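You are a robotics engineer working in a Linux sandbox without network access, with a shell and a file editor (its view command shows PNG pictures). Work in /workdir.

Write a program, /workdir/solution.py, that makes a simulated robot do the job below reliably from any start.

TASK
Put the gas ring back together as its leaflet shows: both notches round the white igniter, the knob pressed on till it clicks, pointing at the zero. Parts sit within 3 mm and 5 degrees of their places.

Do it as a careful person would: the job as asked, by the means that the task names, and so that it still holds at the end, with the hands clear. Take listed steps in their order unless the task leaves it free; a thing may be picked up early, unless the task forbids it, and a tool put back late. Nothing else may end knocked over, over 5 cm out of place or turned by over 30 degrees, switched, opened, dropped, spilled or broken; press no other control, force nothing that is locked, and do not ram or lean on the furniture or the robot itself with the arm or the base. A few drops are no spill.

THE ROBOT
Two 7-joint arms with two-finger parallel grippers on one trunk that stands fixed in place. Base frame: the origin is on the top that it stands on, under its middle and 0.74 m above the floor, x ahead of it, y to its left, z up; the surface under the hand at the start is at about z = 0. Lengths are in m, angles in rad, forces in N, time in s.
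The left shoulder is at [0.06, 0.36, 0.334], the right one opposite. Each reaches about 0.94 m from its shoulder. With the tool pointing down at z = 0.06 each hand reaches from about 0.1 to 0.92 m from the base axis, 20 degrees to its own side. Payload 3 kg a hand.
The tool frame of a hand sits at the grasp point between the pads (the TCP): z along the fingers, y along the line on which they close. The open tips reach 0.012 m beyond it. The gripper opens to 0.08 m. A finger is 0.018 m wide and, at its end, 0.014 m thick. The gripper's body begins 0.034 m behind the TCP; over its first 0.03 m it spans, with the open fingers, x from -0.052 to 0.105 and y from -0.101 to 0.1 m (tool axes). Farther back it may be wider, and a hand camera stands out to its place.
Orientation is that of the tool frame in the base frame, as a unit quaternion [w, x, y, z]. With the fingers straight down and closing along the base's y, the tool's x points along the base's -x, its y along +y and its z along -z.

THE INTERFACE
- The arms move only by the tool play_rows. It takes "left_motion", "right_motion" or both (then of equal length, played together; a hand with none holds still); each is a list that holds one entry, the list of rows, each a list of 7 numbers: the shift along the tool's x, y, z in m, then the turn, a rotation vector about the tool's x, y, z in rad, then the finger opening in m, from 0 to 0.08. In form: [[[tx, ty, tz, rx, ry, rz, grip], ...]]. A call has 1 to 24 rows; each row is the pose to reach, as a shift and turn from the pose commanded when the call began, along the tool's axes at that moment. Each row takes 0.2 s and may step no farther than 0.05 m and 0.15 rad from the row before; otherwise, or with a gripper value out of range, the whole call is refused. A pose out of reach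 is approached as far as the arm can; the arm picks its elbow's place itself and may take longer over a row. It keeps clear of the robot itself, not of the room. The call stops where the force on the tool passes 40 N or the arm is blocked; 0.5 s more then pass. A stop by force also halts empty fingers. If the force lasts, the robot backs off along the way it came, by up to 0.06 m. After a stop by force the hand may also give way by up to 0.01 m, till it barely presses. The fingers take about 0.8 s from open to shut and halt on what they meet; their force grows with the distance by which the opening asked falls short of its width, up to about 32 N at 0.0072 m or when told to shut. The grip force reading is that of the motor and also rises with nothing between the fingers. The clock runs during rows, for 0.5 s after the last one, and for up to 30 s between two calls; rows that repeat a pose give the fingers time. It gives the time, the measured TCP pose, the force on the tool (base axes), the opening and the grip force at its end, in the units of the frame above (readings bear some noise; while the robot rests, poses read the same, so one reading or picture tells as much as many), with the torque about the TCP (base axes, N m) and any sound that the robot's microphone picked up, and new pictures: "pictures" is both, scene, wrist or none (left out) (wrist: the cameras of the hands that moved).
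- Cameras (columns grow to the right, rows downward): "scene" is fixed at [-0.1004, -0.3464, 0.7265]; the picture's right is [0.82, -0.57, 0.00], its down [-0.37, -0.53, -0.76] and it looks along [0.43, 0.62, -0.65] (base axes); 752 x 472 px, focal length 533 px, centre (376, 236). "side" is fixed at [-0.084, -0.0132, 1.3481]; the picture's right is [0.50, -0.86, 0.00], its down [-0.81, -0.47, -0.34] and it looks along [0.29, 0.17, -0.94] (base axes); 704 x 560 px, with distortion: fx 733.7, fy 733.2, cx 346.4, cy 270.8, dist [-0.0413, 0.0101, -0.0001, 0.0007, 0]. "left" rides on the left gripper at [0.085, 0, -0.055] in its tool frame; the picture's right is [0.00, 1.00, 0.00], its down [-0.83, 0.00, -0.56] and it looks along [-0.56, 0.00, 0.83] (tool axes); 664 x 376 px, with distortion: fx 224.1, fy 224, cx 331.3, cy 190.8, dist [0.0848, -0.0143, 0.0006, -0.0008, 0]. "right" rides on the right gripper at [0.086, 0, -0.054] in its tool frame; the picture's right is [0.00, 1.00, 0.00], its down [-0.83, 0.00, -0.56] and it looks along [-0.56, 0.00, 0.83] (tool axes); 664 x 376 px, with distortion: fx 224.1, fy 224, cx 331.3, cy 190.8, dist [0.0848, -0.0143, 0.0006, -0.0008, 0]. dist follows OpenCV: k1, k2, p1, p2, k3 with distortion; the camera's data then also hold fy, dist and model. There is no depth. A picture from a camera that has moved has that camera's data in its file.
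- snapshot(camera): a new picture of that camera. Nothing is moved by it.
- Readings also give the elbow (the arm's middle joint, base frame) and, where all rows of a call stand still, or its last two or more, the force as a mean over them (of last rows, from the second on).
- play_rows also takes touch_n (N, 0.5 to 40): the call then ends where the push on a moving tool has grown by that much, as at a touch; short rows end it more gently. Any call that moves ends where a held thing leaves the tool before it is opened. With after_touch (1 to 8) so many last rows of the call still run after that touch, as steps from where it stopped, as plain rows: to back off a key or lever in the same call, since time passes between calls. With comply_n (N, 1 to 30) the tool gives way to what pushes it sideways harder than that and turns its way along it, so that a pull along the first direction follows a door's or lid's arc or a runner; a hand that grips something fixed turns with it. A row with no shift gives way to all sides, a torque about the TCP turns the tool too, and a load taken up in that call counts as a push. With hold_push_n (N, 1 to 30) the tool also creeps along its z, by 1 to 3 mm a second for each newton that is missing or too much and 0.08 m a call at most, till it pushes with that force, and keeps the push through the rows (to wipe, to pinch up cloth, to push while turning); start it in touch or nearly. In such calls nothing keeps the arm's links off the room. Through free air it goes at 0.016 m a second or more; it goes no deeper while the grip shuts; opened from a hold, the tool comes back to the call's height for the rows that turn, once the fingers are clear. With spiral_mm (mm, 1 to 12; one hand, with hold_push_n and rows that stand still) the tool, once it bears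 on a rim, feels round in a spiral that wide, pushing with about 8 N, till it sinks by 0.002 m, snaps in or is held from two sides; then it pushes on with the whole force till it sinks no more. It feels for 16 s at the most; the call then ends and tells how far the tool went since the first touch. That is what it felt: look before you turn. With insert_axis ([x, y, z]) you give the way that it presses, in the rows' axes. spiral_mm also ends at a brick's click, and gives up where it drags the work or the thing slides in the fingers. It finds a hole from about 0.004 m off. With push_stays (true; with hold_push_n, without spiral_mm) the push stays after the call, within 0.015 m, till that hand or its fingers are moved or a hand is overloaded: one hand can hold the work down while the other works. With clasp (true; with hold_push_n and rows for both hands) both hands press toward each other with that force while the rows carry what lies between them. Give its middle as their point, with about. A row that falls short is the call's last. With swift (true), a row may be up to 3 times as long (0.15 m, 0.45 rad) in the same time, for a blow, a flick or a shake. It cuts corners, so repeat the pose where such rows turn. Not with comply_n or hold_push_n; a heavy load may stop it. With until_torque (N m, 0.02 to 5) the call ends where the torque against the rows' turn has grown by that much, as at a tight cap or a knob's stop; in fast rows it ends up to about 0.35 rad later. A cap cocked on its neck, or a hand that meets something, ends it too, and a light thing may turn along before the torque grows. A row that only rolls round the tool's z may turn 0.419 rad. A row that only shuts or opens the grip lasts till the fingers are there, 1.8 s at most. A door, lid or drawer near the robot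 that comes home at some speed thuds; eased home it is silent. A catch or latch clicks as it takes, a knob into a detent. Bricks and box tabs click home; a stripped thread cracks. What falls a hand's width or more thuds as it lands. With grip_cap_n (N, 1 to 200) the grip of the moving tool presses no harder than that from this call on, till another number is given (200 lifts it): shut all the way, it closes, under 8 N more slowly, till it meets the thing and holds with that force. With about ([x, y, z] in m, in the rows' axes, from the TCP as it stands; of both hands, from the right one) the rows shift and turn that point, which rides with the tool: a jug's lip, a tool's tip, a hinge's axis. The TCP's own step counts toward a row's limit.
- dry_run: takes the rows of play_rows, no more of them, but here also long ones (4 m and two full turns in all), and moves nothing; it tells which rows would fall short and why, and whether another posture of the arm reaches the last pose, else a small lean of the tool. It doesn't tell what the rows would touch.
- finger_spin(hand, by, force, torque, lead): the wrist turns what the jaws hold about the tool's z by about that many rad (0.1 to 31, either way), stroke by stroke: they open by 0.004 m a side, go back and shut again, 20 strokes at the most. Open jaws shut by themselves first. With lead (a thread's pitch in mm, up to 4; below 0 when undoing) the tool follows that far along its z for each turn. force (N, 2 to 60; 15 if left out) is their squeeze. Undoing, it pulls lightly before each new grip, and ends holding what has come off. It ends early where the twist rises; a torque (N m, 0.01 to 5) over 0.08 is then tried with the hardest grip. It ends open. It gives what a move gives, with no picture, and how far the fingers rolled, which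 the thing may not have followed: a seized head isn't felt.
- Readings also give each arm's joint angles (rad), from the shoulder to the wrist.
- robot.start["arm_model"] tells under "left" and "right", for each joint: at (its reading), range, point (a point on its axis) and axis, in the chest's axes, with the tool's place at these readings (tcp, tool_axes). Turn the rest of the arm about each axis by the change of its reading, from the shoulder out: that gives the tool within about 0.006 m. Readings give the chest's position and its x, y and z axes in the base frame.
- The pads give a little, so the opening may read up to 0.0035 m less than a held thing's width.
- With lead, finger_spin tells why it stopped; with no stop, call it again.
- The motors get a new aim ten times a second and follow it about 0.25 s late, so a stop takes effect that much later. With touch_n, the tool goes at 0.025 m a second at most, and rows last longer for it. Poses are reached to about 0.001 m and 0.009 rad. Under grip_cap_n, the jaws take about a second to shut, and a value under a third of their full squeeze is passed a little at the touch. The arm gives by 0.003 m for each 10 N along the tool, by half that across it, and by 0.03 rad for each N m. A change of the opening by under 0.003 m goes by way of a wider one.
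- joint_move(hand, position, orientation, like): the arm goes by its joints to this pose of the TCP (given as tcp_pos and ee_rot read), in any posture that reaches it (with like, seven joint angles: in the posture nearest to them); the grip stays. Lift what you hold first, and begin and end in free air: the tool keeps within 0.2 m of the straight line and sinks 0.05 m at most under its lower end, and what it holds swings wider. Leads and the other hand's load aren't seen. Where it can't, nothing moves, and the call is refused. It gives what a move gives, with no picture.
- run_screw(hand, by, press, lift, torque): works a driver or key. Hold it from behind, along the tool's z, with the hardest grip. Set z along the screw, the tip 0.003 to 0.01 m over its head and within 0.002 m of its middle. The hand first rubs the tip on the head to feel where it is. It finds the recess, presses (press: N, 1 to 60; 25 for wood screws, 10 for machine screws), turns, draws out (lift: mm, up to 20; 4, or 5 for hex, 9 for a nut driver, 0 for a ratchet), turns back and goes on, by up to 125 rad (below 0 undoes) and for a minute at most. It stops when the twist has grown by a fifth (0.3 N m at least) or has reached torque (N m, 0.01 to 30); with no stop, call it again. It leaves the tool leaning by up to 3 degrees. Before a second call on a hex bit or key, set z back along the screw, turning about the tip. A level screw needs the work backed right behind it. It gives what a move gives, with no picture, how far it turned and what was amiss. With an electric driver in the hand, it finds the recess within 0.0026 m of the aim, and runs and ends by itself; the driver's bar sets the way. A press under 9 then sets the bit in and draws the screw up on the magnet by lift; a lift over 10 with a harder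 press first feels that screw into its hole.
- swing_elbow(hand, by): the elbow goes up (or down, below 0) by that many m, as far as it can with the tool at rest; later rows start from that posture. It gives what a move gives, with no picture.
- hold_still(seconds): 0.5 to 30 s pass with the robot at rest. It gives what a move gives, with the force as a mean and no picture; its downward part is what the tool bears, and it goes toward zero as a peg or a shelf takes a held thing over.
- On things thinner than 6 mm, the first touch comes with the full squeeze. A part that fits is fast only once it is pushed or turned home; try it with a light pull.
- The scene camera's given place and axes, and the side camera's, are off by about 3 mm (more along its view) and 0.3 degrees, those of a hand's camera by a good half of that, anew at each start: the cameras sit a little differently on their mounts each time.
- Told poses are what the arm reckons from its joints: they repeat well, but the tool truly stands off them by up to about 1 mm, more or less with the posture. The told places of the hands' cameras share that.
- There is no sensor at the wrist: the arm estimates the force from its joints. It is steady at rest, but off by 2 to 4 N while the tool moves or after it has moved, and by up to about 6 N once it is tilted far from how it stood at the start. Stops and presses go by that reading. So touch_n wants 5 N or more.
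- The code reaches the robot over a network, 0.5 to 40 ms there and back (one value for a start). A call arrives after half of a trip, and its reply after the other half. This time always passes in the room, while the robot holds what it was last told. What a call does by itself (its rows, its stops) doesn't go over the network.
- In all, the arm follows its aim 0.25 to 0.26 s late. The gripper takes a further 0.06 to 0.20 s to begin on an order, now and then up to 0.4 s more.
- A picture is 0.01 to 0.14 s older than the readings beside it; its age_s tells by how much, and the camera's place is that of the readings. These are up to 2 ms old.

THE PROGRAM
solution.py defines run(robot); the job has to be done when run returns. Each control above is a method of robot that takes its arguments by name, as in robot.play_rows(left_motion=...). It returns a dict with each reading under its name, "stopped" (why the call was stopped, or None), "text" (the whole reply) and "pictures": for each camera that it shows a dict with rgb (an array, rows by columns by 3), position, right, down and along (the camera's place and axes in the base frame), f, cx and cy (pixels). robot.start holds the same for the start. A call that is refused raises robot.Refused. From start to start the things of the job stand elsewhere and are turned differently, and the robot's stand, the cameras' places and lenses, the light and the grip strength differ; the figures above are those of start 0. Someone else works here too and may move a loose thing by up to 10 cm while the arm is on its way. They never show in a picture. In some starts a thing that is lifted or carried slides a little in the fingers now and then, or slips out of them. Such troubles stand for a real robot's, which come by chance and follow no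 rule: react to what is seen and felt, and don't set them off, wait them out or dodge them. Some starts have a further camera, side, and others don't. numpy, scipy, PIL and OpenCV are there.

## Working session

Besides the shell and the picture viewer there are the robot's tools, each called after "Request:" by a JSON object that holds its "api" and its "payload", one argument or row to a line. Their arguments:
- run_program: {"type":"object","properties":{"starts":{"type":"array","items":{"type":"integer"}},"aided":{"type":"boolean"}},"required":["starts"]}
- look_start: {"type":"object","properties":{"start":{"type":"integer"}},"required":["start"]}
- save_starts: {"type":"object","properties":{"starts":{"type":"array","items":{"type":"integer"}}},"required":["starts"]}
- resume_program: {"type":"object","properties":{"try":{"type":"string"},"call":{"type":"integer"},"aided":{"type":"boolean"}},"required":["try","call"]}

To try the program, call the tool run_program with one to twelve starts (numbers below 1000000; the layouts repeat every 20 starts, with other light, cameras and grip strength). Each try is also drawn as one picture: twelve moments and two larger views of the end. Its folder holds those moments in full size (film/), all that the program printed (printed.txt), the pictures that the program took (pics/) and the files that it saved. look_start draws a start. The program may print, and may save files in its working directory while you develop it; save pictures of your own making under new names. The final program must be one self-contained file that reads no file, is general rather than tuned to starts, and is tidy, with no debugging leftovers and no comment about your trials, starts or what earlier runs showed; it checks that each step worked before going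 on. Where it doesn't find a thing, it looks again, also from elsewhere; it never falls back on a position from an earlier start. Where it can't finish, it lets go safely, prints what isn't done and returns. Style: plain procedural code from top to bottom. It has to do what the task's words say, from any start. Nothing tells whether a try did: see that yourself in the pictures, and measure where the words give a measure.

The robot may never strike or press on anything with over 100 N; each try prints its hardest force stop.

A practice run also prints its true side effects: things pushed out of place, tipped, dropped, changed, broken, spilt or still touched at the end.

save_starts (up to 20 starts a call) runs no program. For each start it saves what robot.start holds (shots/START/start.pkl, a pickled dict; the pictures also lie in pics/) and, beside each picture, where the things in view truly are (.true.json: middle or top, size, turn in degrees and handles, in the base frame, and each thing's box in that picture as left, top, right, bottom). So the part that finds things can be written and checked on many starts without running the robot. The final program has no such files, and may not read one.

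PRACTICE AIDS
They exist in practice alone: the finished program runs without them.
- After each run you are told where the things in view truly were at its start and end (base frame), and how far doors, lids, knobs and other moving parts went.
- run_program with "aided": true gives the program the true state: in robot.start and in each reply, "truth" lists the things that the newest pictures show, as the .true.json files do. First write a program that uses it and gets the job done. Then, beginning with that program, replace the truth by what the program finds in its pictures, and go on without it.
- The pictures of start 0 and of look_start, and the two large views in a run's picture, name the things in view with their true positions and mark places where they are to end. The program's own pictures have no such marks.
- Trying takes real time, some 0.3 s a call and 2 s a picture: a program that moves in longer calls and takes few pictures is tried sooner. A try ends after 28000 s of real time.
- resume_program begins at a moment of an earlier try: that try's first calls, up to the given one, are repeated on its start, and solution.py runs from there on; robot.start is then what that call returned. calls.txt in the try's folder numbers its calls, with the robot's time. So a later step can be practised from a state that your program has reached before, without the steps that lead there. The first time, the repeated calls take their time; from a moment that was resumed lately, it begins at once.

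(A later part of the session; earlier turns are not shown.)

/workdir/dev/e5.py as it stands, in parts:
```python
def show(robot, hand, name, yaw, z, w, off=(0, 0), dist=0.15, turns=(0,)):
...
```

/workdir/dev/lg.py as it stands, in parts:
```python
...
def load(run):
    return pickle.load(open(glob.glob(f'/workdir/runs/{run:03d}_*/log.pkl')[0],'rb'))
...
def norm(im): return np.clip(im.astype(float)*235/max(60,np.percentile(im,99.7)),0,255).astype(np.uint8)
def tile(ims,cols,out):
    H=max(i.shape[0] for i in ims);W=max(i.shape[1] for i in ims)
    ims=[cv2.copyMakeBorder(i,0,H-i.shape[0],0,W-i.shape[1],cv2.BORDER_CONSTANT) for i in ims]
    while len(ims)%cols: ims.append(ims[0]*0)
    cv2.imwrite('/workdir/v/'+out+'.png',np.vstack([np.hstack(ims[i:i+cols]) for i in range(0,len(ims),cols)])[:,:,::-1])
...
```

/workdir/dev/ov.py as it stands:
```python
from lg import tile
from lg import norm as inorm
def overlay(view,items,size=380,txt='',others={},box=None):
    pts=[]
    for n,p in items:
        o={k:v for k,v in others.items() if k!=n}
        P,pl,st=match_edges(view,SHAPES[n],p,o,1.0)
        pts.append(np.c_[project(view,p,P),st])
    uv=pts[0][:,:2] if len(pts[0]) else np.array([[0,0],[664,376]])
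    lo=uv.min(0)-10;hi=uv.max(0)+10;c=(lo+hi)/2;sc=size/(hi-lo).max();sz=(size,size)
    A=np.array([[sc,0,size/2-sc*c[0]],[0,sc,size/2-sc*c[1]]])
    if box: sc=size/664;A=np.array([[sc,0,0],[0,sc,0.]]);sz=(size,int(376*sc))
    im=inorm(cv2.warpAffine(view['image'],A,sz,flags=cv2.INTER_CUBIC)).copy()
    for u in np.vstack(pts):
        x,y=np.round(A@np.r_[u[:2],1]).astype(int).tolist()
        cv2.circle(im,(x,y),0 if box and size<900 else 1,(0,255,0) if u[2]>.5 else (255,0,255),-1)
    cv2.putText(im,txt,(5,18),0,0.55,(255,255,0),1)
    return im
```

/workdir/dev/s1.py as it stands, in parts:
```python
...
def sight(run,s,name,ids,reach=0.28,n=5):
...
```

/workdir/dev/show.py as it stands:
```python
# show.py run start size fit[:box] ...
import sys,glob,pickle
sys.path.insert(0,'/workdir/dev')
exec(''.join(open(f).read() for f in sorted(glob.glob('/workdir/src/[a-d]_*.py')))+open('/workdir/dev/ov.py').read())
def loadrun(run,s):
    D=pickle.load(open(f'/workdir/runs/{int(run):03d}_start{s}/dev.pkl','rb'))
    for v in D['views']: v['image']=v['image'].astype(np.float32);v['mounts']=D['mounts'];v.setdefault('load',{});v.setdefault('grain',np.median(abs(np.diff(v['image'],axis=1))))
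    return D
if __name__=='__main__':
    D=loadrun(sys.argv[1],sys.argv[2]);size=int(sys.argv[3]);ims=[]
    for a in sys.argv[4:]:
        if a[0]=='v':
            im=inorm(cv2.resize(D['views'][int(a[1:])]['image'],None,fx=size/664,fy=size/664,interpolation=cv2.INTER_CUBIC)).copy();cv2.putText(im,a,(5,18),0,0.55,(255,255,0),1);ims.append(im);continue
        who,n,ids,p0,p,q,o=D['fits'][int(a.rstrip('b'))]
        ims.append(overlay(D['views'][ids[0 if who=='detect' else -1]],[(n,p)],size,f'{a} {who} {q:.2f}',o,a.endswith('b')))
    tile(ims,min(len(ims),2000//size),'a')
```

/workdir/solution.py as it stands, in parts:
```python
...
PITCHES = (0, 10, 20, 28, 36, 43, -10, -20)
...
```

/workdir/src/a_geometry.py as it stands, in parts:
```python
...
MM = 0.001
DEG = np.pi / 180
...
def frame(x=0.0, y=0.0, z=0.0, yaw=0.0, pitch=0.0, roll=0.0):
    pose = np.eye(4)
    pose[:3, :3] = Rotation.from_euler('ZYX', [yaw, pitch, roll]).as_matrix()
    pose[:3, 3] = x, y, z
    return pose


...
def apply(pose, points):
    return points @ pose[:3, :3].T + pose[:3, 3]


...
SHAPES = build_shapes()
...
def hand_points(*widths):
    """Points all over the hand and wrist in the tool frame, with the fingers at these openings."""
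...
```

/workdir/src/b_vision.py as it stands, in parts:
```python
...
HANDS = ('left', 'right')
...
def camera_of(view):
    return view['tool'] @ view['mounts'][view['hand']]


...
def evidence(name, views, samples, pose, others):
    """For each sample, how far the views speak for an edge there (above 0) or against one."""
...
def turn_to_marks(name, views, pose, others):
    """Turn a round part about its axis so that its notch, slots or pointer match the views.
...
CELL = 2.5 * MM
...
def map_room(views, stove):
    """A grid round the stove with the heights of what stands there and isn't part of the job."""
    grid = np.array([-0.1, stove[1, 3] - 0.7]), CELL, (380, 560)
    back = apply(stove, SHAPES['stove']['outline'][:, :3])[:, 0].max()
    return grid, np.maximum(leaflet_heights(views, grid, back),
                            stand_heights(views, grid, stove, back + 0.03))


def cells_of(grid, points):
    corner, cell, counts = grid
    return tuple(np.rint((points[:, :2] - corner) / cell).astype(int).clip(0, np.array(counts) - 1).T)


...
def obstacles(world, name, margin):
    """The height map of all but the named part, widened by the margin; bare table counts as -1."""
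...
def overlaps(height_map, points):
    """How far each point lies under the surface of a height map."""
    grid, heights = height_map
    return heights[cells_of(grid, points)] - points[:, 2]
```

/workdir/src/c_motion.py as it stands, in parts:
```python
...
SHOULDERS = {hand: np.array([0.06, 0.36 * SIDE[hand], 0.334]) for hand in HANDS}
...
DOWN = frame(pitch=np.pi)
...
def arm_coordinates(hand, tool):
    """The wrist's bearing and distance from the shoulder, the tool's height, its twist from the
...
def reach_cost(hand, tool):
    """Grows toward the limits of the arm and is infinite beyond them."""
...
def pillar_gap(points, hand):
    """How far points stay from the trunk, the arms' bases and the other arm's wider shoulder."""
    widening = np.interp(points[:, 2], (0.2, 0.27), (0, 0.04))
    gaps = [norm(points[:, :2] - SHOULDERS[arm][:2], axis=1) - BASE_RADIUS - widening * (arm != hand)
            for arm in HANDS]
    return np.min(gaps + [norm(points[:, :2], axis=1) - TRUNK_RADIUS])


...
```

View /workdir/v/a.png

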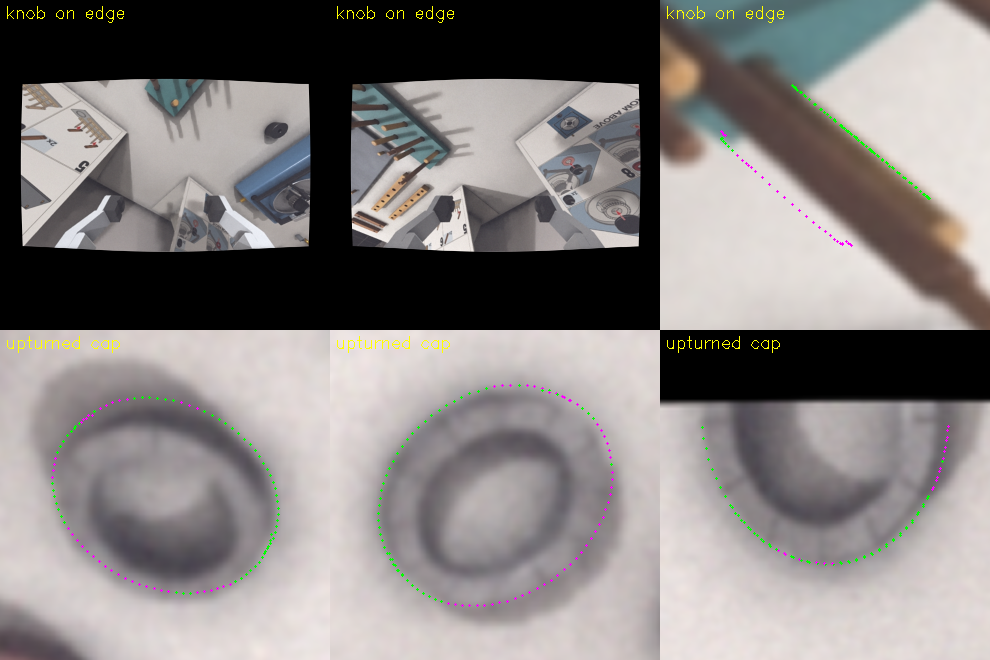

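```bash
cd /workdir && python - <<'EOF'
import json,glob
for s in (9,):
  seen={}
  for f in glob.glob(f'shots/{s}/pics/*.true.json'):
    j=json.load(open(f))
    for t in (j if isinstance(j,list) else j.get('things',[])): seen[(t['name'],tuple(t['centre']))]=t
  for k,t in seen.items():
    if 'peg' not in k[0]: print(k,t.get('size'))
EOF
grep -E "detect|DONE|LETGO" runs/016_start9/log.txt | cut -c1-120 | head -24
cat > /tmp/v2.py <<'EOF'
import sys;sys.argv=['x']
exec(open('/workdir/dev/s1.py').read().split("if args:")[0])
ims=[]
D,V,w,r=sight(11,2,'knob',[115,116,117])
D,V,w,r=sight(11,2,'knob',[120,121,123],0)
for q,sh,p in r[:8]: print(q,sh,np.arctan2(p[1,0],p[0,0])/DEG)
q,sh,p=r[0]
ims+=[overlay(v,[(sh,p)],330,sh,{},b) for b in (False,True) for v in V]
tile(ims,3,'a')
EOF
python /tmp/v2.py
```

```text
('drip pan', (0.235, -0.272, 0.007)) [0.124, 0.124, 0.013]
('burner crown', (0.413, 0.123, 0.011)) [0.057, 0.057, 0.022]
('burner cap', (0.443, 0.265, 0.007)) [0.058, 0.058, 0.014]
('pan support', (0.14, 0.169, 0.025)) [0.163, 0.163, 0.05]
('coffee pot star', (0.404, -0.227, 0.006)) [0.104, 0.104, 0.012]
('knob collar', (0.549, -0.378, 0.004)) [0.039, 0.039, 0.008]
('gas knob', (0.392, -0.361, 0.011)) [0.036, 0.036, 0.022]
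('gas ring leaflet', (0.638, -0.06, 0.133)) [0.42, 0.193, 0.265]
    4   f0 detect stove q0.64 (361.2 -39.9 0.0|-90.2 0.0 0.0)
   64   f3 detect support q0.93 (140.6 169.6 0.0|86.0 0.0 0.0)
   64   f4 detect pan q0.64 (236.8 -270.6 0.0|69.1 0.0 0.0)
   64   f5 detect star q0.76 (404.3 -226.1 0.0|26.6 0.0 0.0)
   64   f6 detect cap q0.90 (443.1 265.5 0.0|0.0 0.0 0.0)
   64   f7 detect crown q0.72 (413.3 123.3 0.0|-26.8 0.0 0.0)
   64   f8 detect collar q0.85 (548.8 -377.6 0.0|0.0 0.0 0.0)
   64   f9 detect knob q0.87 (392.7 -359.6 0.0|-84.3 0.0 0.0)
  149   f21 detect pan q0.67 (277.3 -261.9 0.0|108.4 0.0 0.0)
  200   f29 detect pan q0.58 (284.8 -266.4 0.0|110.1 0.0 0.0)
  258 LETGO pan True (0.8 -0.3 -0.3|0.1 -0.5 -0.3)
  258 DONE pan True
  326   f62 detect crown q0.78 (412.6 124.2 0.0|-30.5 0.0 0.0)
  359 LETGO crown True (-0.6 0.4 0.4|-0.2 0.3 0.3)
  359 DONE crown True
  396   f95 detect cap q0.29 (449.2 158.0 0.0|0.0 0.0 0.0)
  412   f96 detect cap q0.33 (449.2 157.2 0.0|0.0 0.0 0.0)
  429   f97 detect cap q0.38 (447.7 159.9 0.0|0.0 0.0 0.0)
  454   f98 detect cap q0.77 (448.4 151.7 0.0|-0.8 0.0 0.0)
  554   f114 detect cap q0.31 (447.8 157.3 0.0|0.0 0.0 0.0)
  569   f115 detect cap q0.34 (447.5 156.7 0.0|0.0 0.0 0.0)
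  594   f116 detect cap q0.38 (449.7 146.7 0.0|-0.0 0.0 0.0)
  612   f117 detect cap q0.50 (447.9 155.5 0.0|-0.3 0.0 0.0)
  642   f118 detect cap q0.42 (446.0 159.3 0.0|-0.1 0.0 0.0)
== 11 2 knob [115, 116, 117] [0.381, -0.166, 0.018] y 6.0 t 85 15.8s
  0.82 knob on edge [ -36.1 -257.2  108.3] tilt 2 yaw -68
  0.56 knob [-65.1 128.7  65.8] tilt 5 yaw 92
  0.42 knob [ 7.3  9.9 -7. ] tilt 0 yaw 16
  0.37 upturned knob [ -53.  -243.    63.9] tilt 4 yaw -0
  0.36 knob on edge [ -54.2 -248.9   -0.3] tilt 0 yaw 92
== 11 2 knob [120, 121, 123] [0.381, -0.166, 0.018] y 6.0 t 85 14.0s
  0.59 knob on edge [ 0.2  0.2 -0.3] tilt 0 yaw -89
  0.42 knob on edge [-2.7  6.5  7.6] tilt 9 yaw 173
  0.35 knob [ 0.7 -0.2 -7. ] tilt 0 yaw 66
  0.31 knob on edge [-28.3  32.4  76.7] tilt 12 yaw 90
  0.30 upturned knob [12.8  7.8 -7. ] tilt 0 yaw -0
0.5866477137364537 knob on edge -89.10427013410501
0.5634777528911264 knob on edge -90.20410778795697
0.5260632774929953 knob on edge 90.60813684265895
0.5240557203228805 knob on edge 90.5319935131777
0.4160669407519074 knob on edge 173.0839450022892
0.39226551655971587 knob on edge 3.0852126096799464
0.3533720274650811 knob on edge -8.385063137961891
0.3507845061555313 knob on edge -176.90315551985316
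```

View /workdir/v/a.png

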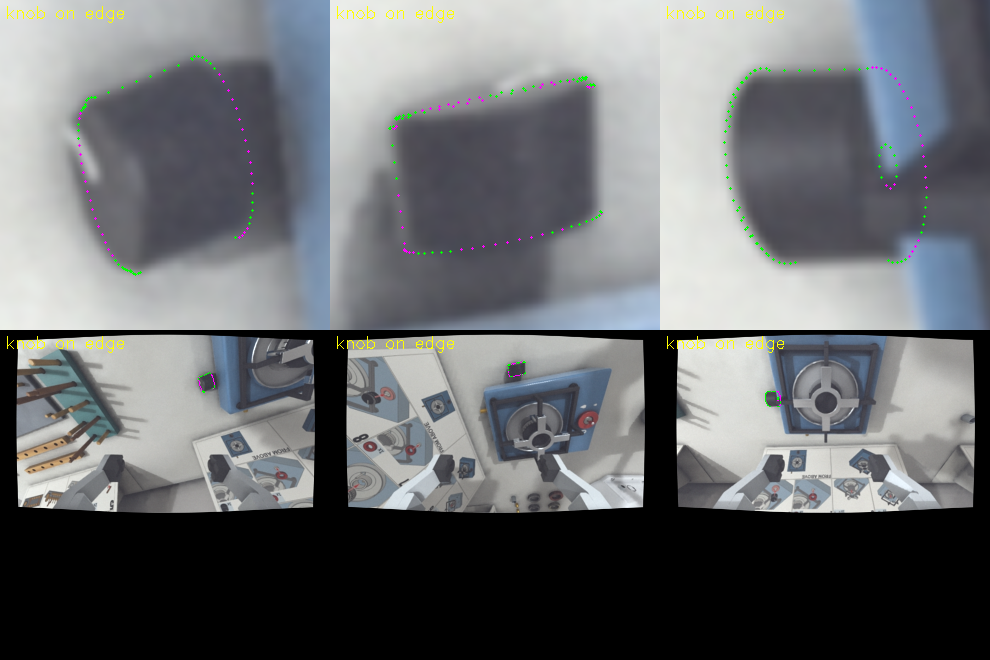

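```bash
cd /workdir && cat dev/t9.py; cat > /tmp/t10.py <<'EOF'
import sys;sys.argv=['x']
exec(open('/workdir/dev/show.py').read().split("if __name__")[0])
ims=[]
for run,s in ((15,1),(16,12)):
    D=loadrun(run,s)
    P=dict(D['poses']);print(run,s,{k:np.round(p[:3,3],3).tolist() for k,p in P.items() if k in('stove','collar','knob')})
    w={'poses':{k:P[k] for k in('stove','collar','knob')},'room':D['room']}
    hm=obstacles(w,'collar',2.5*MM)
    for off,op in ((0,.058),(17,.08),(-17,.08),(47,.08),(-47,.08)):
        out=[]
        for yaw in range(0,360,15):
            for pitch in PITCHES:
                lean=np.sin(pitch*DEG);h=(4 if abs(off)>30 else 1.4)+(9-8*abs(lean))*abs(lean)
                t=frame(*P['collar'][:3,3],yaw*DEG)@frame(0,off*MM,h*MM,0,pitch*DEG)@DOWN@frame(8*MM*lean,0,-12*MM)
                c=apply(t,hand_points(op))
                if overlaps(hm,c).max()>0: continue
                for hand in HANDS:
                    if reach_cost(hand,t)<np.inf and pillar_gap(c,hand)>-.025: out.append('%s%d/%d(g%.0f r%.0f)'%(hand[0],yaw,pitch,pillar_gap(c,hand)/MM,arm_coordinates(hand,t)[1]/MM))
        print(off,len(out),' '.join(out[:14]))
    g,h=obstacles(w,None,0);im=cv2.applyColorMap(np.uint8((h.clip(0,.2)*1200+(h>0)*15)),cv2.COLORMAP_JET)
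    for a in HANDS: cv2.circle(im,tuple(int(x[0]) for x in cells_of(g,SHOULDERS[a][None])[::-1]),38,(255,255,255),1)
    ims.append(im[::-1,::-1])
cv2.imwrite('/workdir/v/a.png',np.hstack(ims))
EOF
python /tmp/t10.py
```

```text
import sys,time;sys.path.insert(0,'/workdir/dev')
from show import *
import show
D=loadrun(sys.argv[1],sys.argv[2]);name=sys.argv[3];F=D['fits'];sv=[f for f in F if f[0]=='survey'];P={'stove':sv[-1][4]}
for f in F:
    if f[0]=='detect': P.setdefault(f[1],f[4])
w={'poses':P,'on table':dict(P),'done':[],'mishaps':[],'room':map_room([D['views'][i] for i in sv[0][2]],P['stove'])}
for n in STEPS:
    if n==name: break
    P[n]=seat_of(w,n)
pose=frame(*P[name][:3,3]);show.PITCHES=tuple(range(-20,61,5));T=range(-180,180,5);GRIPS[name]=[(T,*GRIPS[name][0][1:])]
maps=[obstacles(w,name,m*MM) for m in (0,2.5,5,7.5,10)];R={}
for g,(t,p) in zip(grasps(name),itertools.product(T,show.PITCHES)):
    tool=pose@g['tool'];pts=hand_points(g['width'],g['width']+PICK_SLACK);c=apply(tool,pts)
    k=sum(overlaps(m,c).max()<0 for m in maps)*(c[pts[:,2]<-.01,2].min()>.003)
    R[t,p]=[k]+[(pillar_gap(c,h),reach_cost(h,tool)) for h in HANDS]
print('    ',''.join('%-9d'%t for t in T[::9]))
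for p in show.PITCHES: print('%4d'%p,''.join(str(R[t,p][0]) if R[t,p][0] else '.' for t in T))
for i in (1,2):
  for p in show.PITCHES[4:]: print('%4d'%p,''.join(('.' if R[t,p][i][0]<-.025 else '-' if R[t,p][i][0]<0 else '+') if R[t,p][i][1]<99 else ' ' for t in T))Traceback (most recent call last):
  File "/tmp/t10.py", line 5, in <module>
    D=loadrun(run,s)
  File "<string>", line 6, in loadrun
FileNotFoundError: [Errno 2] No such file or directory: '/workdir/runs/015_start1/dev.pkl'
```

View /workdir/v/a.png

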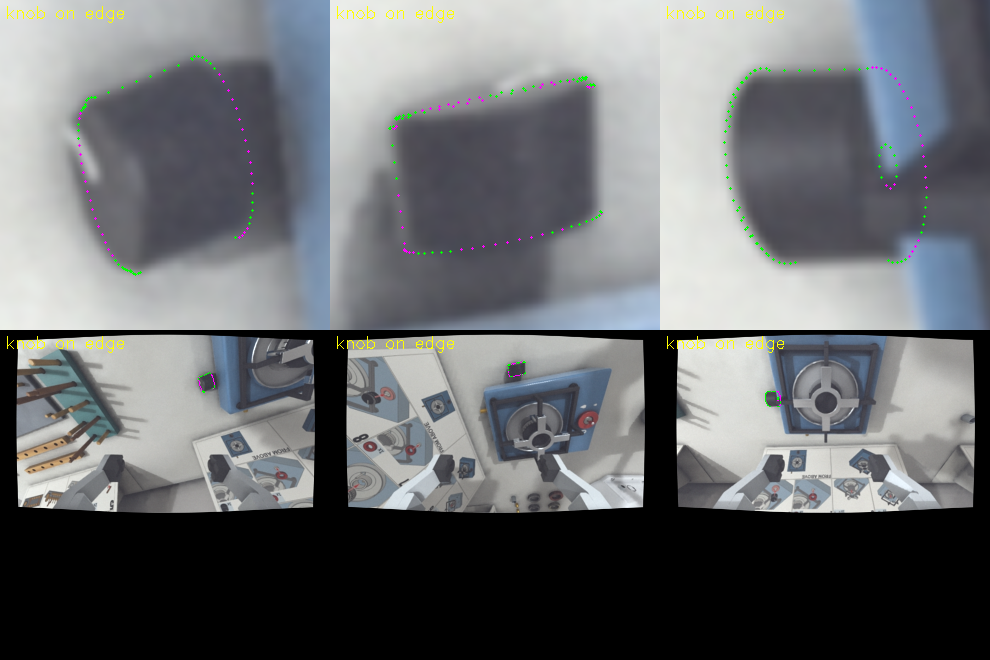

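```bash
cd /workdir && sed -i 's/((15,1),/((13,1),/; s/w={.poses.:{k:P\[k\] for k in(.stove.,.collar.,.knob.)},.room.:D\[.room.\]}/sv=[f for f in D["fits"] if f[0]=="survey"];w={"poses":{k:P[k] for k in("stove","collar","knob")},"room":map_room([D["views"][i] for i in sv[0][2]],P["stove"])}/' /tmp/t10.py && python /tmp/t10.py
```

```text
13 1 {'stove': [0.361, -0.041, 0.0], 'collar': [0.198, -0.366, 0.0], 'knob': [0.404, -0.341, 0.0]}
0 2 l45/43(g-2 r668) r45/43(g-2 r260)
17 1 l45/43(g-16 r653)
-17 0 
47 21 l0/36(g-15 r728) r0/36(g-15 r267) l0/43(g-1 r736) r0/43(g-1 r287) l15/36(g-24 r694) r15/36(g-24 r257) l15/43(g-9 r696) r15/43(g-9 r278) l30/43(g-24 r658) r30/43(g-24 r264) l255/-10(g-17 r729) l255/-20(g-14 r698) l270/0(g-15 r749) l270/-10(g-15 r714)
-47 10 l90/36(g-14 r629) l90/43(g-12 r609) l105/36(g-21 r612) l105/43(g-21 r592) l165/-10(g-11 r715) l180/-10(g-9 r701) l180/-20(g10 r711) l195/-10(g-15 r690) l195/-20(g2 r690) l210/-20(g-13 r673)
16 12 {'stove': [0.362, -0.039, 0.0], 'collar': [0.627, -0.344, 0.0], 'knob': [0.474, -0.374, 0.0]}
0 0 
17 0 
-17 0 
47 0 
-47 0 
```

View /workdir/v/a.png

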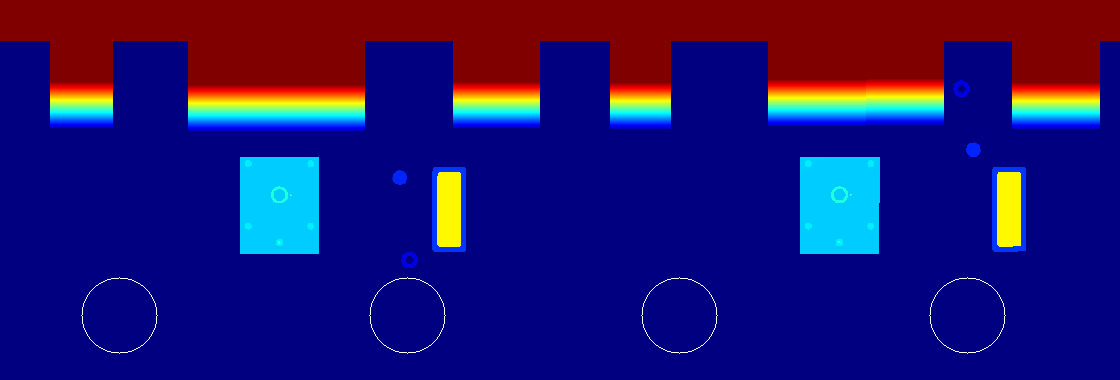

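```bash
cd /workdir && python - <<'EOF'
import json,glob,cv2,numpy as np
for s in (1,12):
  seen={}
  for f in glob.glob(f'shots/{s}/pics/*.true.json'):
    j=json.load(open(f))
    for t in (j if isinstance(j,list) else j.get('things',[])): seen[(t['name'],tuple(t['centre']))]=t
  print([(k,t.get('size')) for k,t in seen.items() if 'leaf' in k[0] or 'peg' in k[0]][:8])
EOF
cat > /tmp/v3.py <<'EOF'
import sys;sys.argv=['x']
exec(open('/workdir/dev/show.py').read().split("if __name__")[0])
ims=[]
for run,s,p in ((13,1,(.25,-.42,.3)),(16,12,(.5,-.35,.3))):
    D=loadrun(run,s)
    V=sorted(D['views'][:22],key=lambda v:norm(camera_of(v)[:2,3]-p[:2]))[:2]
    ims.append(np.hstack([inorm(v['image']) for v in V]))
cv2.imwrite('/workdir/v/b.png',np.vstack(ims)[...,::-1])
EOF
python /tmp/v3.py
```

```text
[(('gas ring leaflet', (0.622, -0.036, 0.133)), [0.42, 0.193, 0.265]), (('tall peg', (0.414, -0.487, 0.062)), [0.01, 0.01, 0.112]), (('short peg', (0.414, -0.443, 0.041)), [0.01, 0.01, 0.07]), (('tall peg', (0.37, -0.443, 0.062)), [0.01, 0.01, 0.112]), (('short peg', (0.37, -0.487, 0.041)), [0.01, 0.01, 0.07]), (('short peg', (0.326, -0.443, 0.041)), [0.01, 0.01, 0.07]), (('short peg', (0.326, -0.487, 0.041)), [0.01, 0.01, 0.07]), (('tall peg', (0.282, -0.443, 0.062)), [0.01, 0.01, 0.112])]
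[(('gas ring leaflet', (0.635, -0.084, 0.133)), [0.42, 0.193, 0.265]), (('tall peg', (0.414, -0.487, 0.062)), [0.01, 0.01, 0.112]), (('tall peg', (0.37, -0.443, 0.062)), [0.01, 0.01, 0.112]), (('short peg', (0.414, -0.443, 0.041)), [0.01, 0.01, 0.07]), (('short peg', (0.37, -0.487, 0.041)), [0.01, 0.01, 0.07]), (('short peg', (0.326, -0.443, 0.041)), [0.01, 0.01, 0.07]), (('tall peg', (0.282, -0.443, 0.062)), [0.01, 0.01, 0.112]), (('short peg', (0.326, -0.487, 0.041)), [0.01, 0.01, 0.07])]
```

View /workdir/v/b.png

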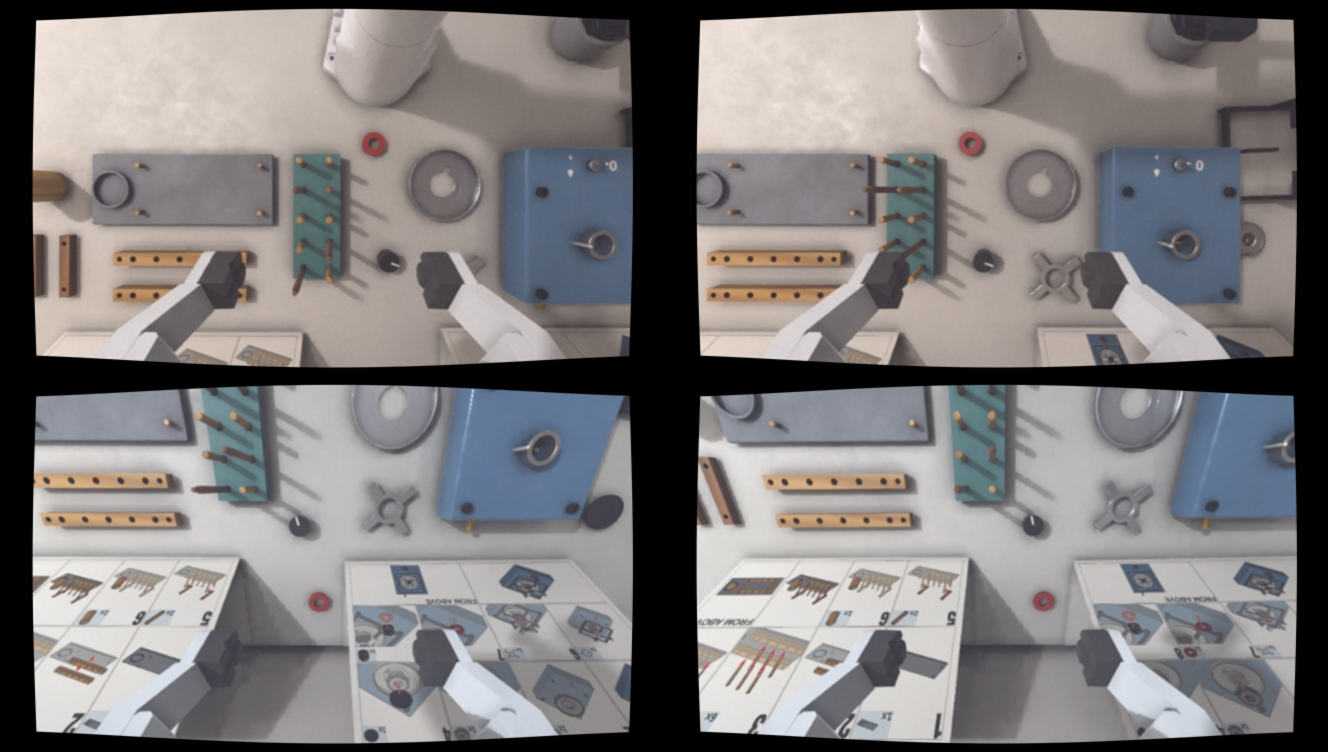

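```bash
cd /workdir && cat > /tmp/v4.py <<'EOF'
import sys,json;sys.argv=['x']
exec(open('/workdir/dev/show.py').read().split("if __name__")[0])
for d in sorted(glob.glob('/workdir/runs/01[1367]_*/dev.pkl')):
    run,s=d.split('/')[3].split('_start')
    D=loadrun(run,s);sv=[f for f in D["fits"] if f[0]=="survey"]
    T=None
    for f in glob.glob(f'/workdir/shots/{s}/pics/*.true.json'):
        j=json.load(open(f))
        for t in (j if isinstance(j,list) else j.get('things',[])):
            if t['name']=='gas ring leaflet':T=t
    if T is None or not sv: continue
    g,h=map_room([D["views"][i] for i in sv[0][2]],sv[-1][4])
    i,j=cells_of(g,np.array([T['centre']]));row=h[i[0]]>0;a=b=j[0]
    while row[a]:a-=1
    while row[b]:b+=1
    ya,yb=g[0][1]+(a+.5)*CELL,g[0][1]+(b-.5)*CELL
    foot=g[0][0]+CELL*(240+np.argmax(h[240:,j[0]]>0));wall=g[0][0]+CELL*np.argmax(h[:,j[0]]>.9)
    print(run,s,'extra %.0f %.0f'%((T['centre'][1]-.21-ya)/MM,(yb-T['centre'][1]-.21)/MM),'foot %.3f true %.3f'%(foot,T['centre'][0]-.0965),'wall %.3f back %.3f'%(wall,T['centre'][0]+.0965))
EOF
python /tmp/v4.py
```

```text
011 0 extra 12 10 foot 0.518 true 0.519 wall 0.748 back 0.713
011 1 extra 8 14 foot 0.523 true 0.525 wall 0.748 back 0.719
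011 10 extra 4 16 foot 0.525 true 0.526 wall 0.748 back 0.720
011 11 extra -1 11 foot 0.530 true 0.533 wall 0.748 back 0.727
011 2 extra 45 12 foot 0.533 true 0.535 wall 0.748 back 0.729
013 1 extra 8 14 foot 0.523 true 0.525 wall 0.748 back 0.719
013 10 extra -1 16 foot 0.525 true 0.526 wall 0.748 back 0.720
013 12 extra 6 14 foot 0.535 true 0.538 wall 0.748 back 0.732
013 4 extra 6 11 foot 0.528 true 0.529 wall 0.748 back 0.723
013 6 extra 4 13 foot 0.500 true 0.483 wall 0.698 back 0.676
013 7 extra 13 14 foot 0.530 true 0.533 wall 0.748 back 0.727
013 9 extra 13 14 foot 0.540 true 0.541 wall 0.748 back 0.735
016 10 extra -1 16 foot 0.525 true 0.526 wall 0.748 back 0.720
016 12 extra 6 14 foot 0.535 true 0.538 wall 0.748 back 0.732
016 15 extra 1 14 foot 0.525 true 0.527 wall 0.748 back 0.721
016 4 extra 9 14 foot 0.528 true 0.529 wall 0.748 back 0.723
016 6 extra 4 13 foot 0.500 true 0.483 wall 0.698 back 0.676
016 7 extra 11 14 foot 0.530 true 0.533 wall 0.748 back 0.727
016 9 extra 10 12 foot 0.540 true 0.541 wall 0.748 back 0.735
017 15 extra 2 13 foot 0.525 true 0.527 wall 0.748 back 0.721
```

```bash
cd /workdir && cat > /tmp/t11.py <<'EOF'
import sys;sys.argv=['x']
exec(open('/workdir/dev/show.py').read().split("if __name__")[0])
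D=loadrun(16,12);P=D['poses'];w={'poses':{k:P[k] for k in('stove','collar','knob')},'room':D['room']}
g,h=obstacles(w,'collar',0)
def m(k):
    e=cv2.getStructuringElement(cv2.MORPH_ELLIPSE,(2*abs(k)+1,)*2);return g,(cv2.dilate if k>0 else cv2.erode)(h,e)
maps={k:m(k) for k in range(-8,5)}
for off,op in((0,.058),(17,.08),(-17,.08),(47,.08),(-47,.08)):
  R=[]
  for yaw in range(0,360,5):
    for pitch in (-26,-20,-15,-10,-5,0,5,10,15,20,28,36,43):
        lean=np.sin(pitch*DEG);hh=1.4+(9-8*abs(lean))*abs(lean)
        t=frame(*P['collar'][:3,3],yaw*DEG)@frame(0,off*MM,hh*MM,0,pitch*DEG)@DOWN@frame(8*MM*lean,0,-12*MM)
        p=hand_points(op);c=apply(t,p)
        k=max([k for k in maps if overlaps(maps[k],c).max()<0],default=-9)
        if k>-8:
            bad=p[overlaps(maps[min(k+1,4)],c)>0]
            R.append((k,yaw,pitch,np.round(bad.min(0)/MM) if len(bad) else 0,np.round(bad.max(0)/MM) if len(bad) else 0,[round(reach_cost(a,t),1) for a in HANDS]))
  print(off)
  for r in sorted(R,key=lambda r:-r[0])[:8 if off==0 else 4]: print('  ',*r)
EOF
python /tmp/t11.py
```

```text
0
   -1 60 -15 [-56. -22. -88.] [115.  69. -33.] [inf, np.float64(0.0)]
   -2 85 -10 [-56. -22. -88.] [115.  20. -45.] [inf, np.float64(0.1)]
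   -2 90 -10 [-56. -22. -88.] [115.  22. -45.] [inf, np.float64(0.1)]
   -2 95 -10 [-56. -20. -88.] [115.  22. -45.] [inf, np.float64(0.1)]
   -3 55 -15 [-22.  69. -33.] [-22.  69. -33.] [inf, np.float64(0.0)]
   -3 60 -10 [-56.  20. -52.] [-56.  20. -45.] [inf, np.float64(0.0)]
   -3 65 -15 [115. -22. -88.] [115. -22. -88.] [inf, np.float64(0.1)]
   -3 65 -10 [-56.  20. -52.] [-56.  20. -45.] [inf, np.float64(0.0)]
17
   -2 65 -20 [-56.  20. -45.] [-56.  20. -45.] [inf, np.float64(0.1)]
   -2 90 -10 [-56. -22. -88.] [115.  22. -45.] [inf, np.float64(0.1)]
   -3 55 -20 [-56.  20. -45.] [-9. 60. 12.] [inf, np.float64(0.0)]
   -3 60 -20 [-56.  20. -45.] [-56.  20. -45.] [inf, np.float64(0.1)]
-17
   -2 65 -5 [-56.  20. -66.] [-22.  89. -33.] [inf, np.float64(0.0)]
   -2 90 -10 [-56. -22. -88.] [115.  22. -45.] [inf, np.float64(0.1)]
   -3 60 -10 [-22.  89. -33.] [-22.  89. -33.] [inf, np.float64(0.0)]
   -3 60 -5 [-32.  71. -70.] [-22.  89. -33.] [inf, np.float64(0.0)]
47
   -1 70 -26 [-56. -22. -88.] [115.   7. -45.] [inf, np.float64(0.1)]
   -2 65 -26 [-56.   7. -45.] [-9. 47. 12.] [inf, np.float64(0.1)]
   -2 75 -20 [-56.   0. -45.] [-56.   7. -45.] [inf, np.float64(0.1)]
   -2 90 -10 [-56. -22. -88.] [115.   3. -45.] [inf, np.float64(0.1)]
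-47
   2 295 15 [ 73.  22. -49.] [ 73.  22. -49.] [inf, np.float64(0.2)]
   1 300 15 [  32.   97. -112.] [ 48. 105. -70.] [inf, np.float64(0.2)]
   0 290 15 [ 73.  22. -49.] [ 73.  22. -49.] [inf, np.float64(0.2)]
   0 305 15 [ -58.  -19. -197.] [ 48. 105. -33.] [inf, np.float64(0.2)]
```

```bash
cd /workdir && cat > /tmp/v5.py <<'EOF'
import sys,json;sys.argv=['x']
exec(open('/workdir/dev/show.py').read().split("if __name__")[0])
for d in sorted(glob.glob('/workdir/runs/01[67]_*/dev.pkl')):
    run,s=d.split('/')[3].split('_start')
    D=loadrun(run,s);o={}
    for who,n,ids,p0,p,q,oth in D['fits']:
        if n!='knob':continue
        V=[D['views'][i] for i in ids];t=V[-1].get('truth');up=bool(t and t[0]['name']=='gas knob' and t[0]['tilt']>90)
        if len(o.get((who,up),[]))>5: continue
        tp,lead=turn_to_marks(n,V,p,oth);o.setdefault((who,up),[]).append('%.1f/%.2f'%(lead,evidence(n,V,SHAPES[n]['marks'],tp,oth).mean()))
    print(run,s,' | '.join(k[0][:7]+('UP' if k[1] else '')+' '+' '.join(sorted(v)[:1]+sorted(v)[1:][-1:] if not k[1] else v) for k,v in o.items()))
EOF
python /tmp/v5.py
```

```text
016 10 detect 19.8/0.64 | close_i 20.1/0.68 20.8/0.69 | pick 17.6/0.58 20.3/0.68 | sight_l 17.0/0.61 19.6/0.65 | lower 16.5/0.61 | is_seat 18.7/0.66
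016 12 detect 19.7/0.62
016 15 detect 0.0/0.00 2.0/0.06 | close_i 18.6/0.63 20.1/0.67 | pick 18.5/0.63 | detectUP 0.1/-0.09 0.3/-0.19 | close_iUP 0.4/-0.17 0.4/-0.17 0.5/-0.15 0.0/-0.20 0.6/-0.15 0.1/-0.19 | pickUP 0.1/-0.17 0.9/-0.08 | sight_lUP 0.5/-0.17 0.6/-0.17 0.6/-0.16 0.6/-0.16 0.4/-0.16 0.4/-0.15 | lowerUP 0.9/-0.13 0.4/-0.13 0.7/-0.13 1.3/-0.12 1.1/-0.13 0.4/-0.13
016 4 detect 20.4/0.65 | close_i 20.2/0.68 21.0/0.68 | pick 20.6/0.68 | sight_l 19.5/0.62 19.7/0.62 | lower 19.5/0.63 | is_seat 20.3/0.66
016 6 detect 19.6/0.65 | close_i 14.5/0.54 20.4/0.67 | pick 15.1/0.54 | sight_l 15.2/0.56 17.1/0.56 | lower 16.6/0.59 | is_seat 17.8/0.65 19.4/0.64
016 7 detect 20.0/0.64 | close_i 19.0/0.66 20.4/0.68 | pick 17.1/0.65 19.4/0.67 | sight_l 16.0/0.59 19.1/0.66 | lower 17.8/0.60 | is_seat 19.4/0.65
016 8 detect 17.3/0.58
016 9 detect 19.8/0.62
017 15 detect 19.3/0.62 | close_i 18.2/0.61 20.1/0.66 | pick 17.8/0.59 | sight_l 18.1/0.67 20.0/0.67 | lower 19.3/0.66 | is_seat 19.8/0.68
```

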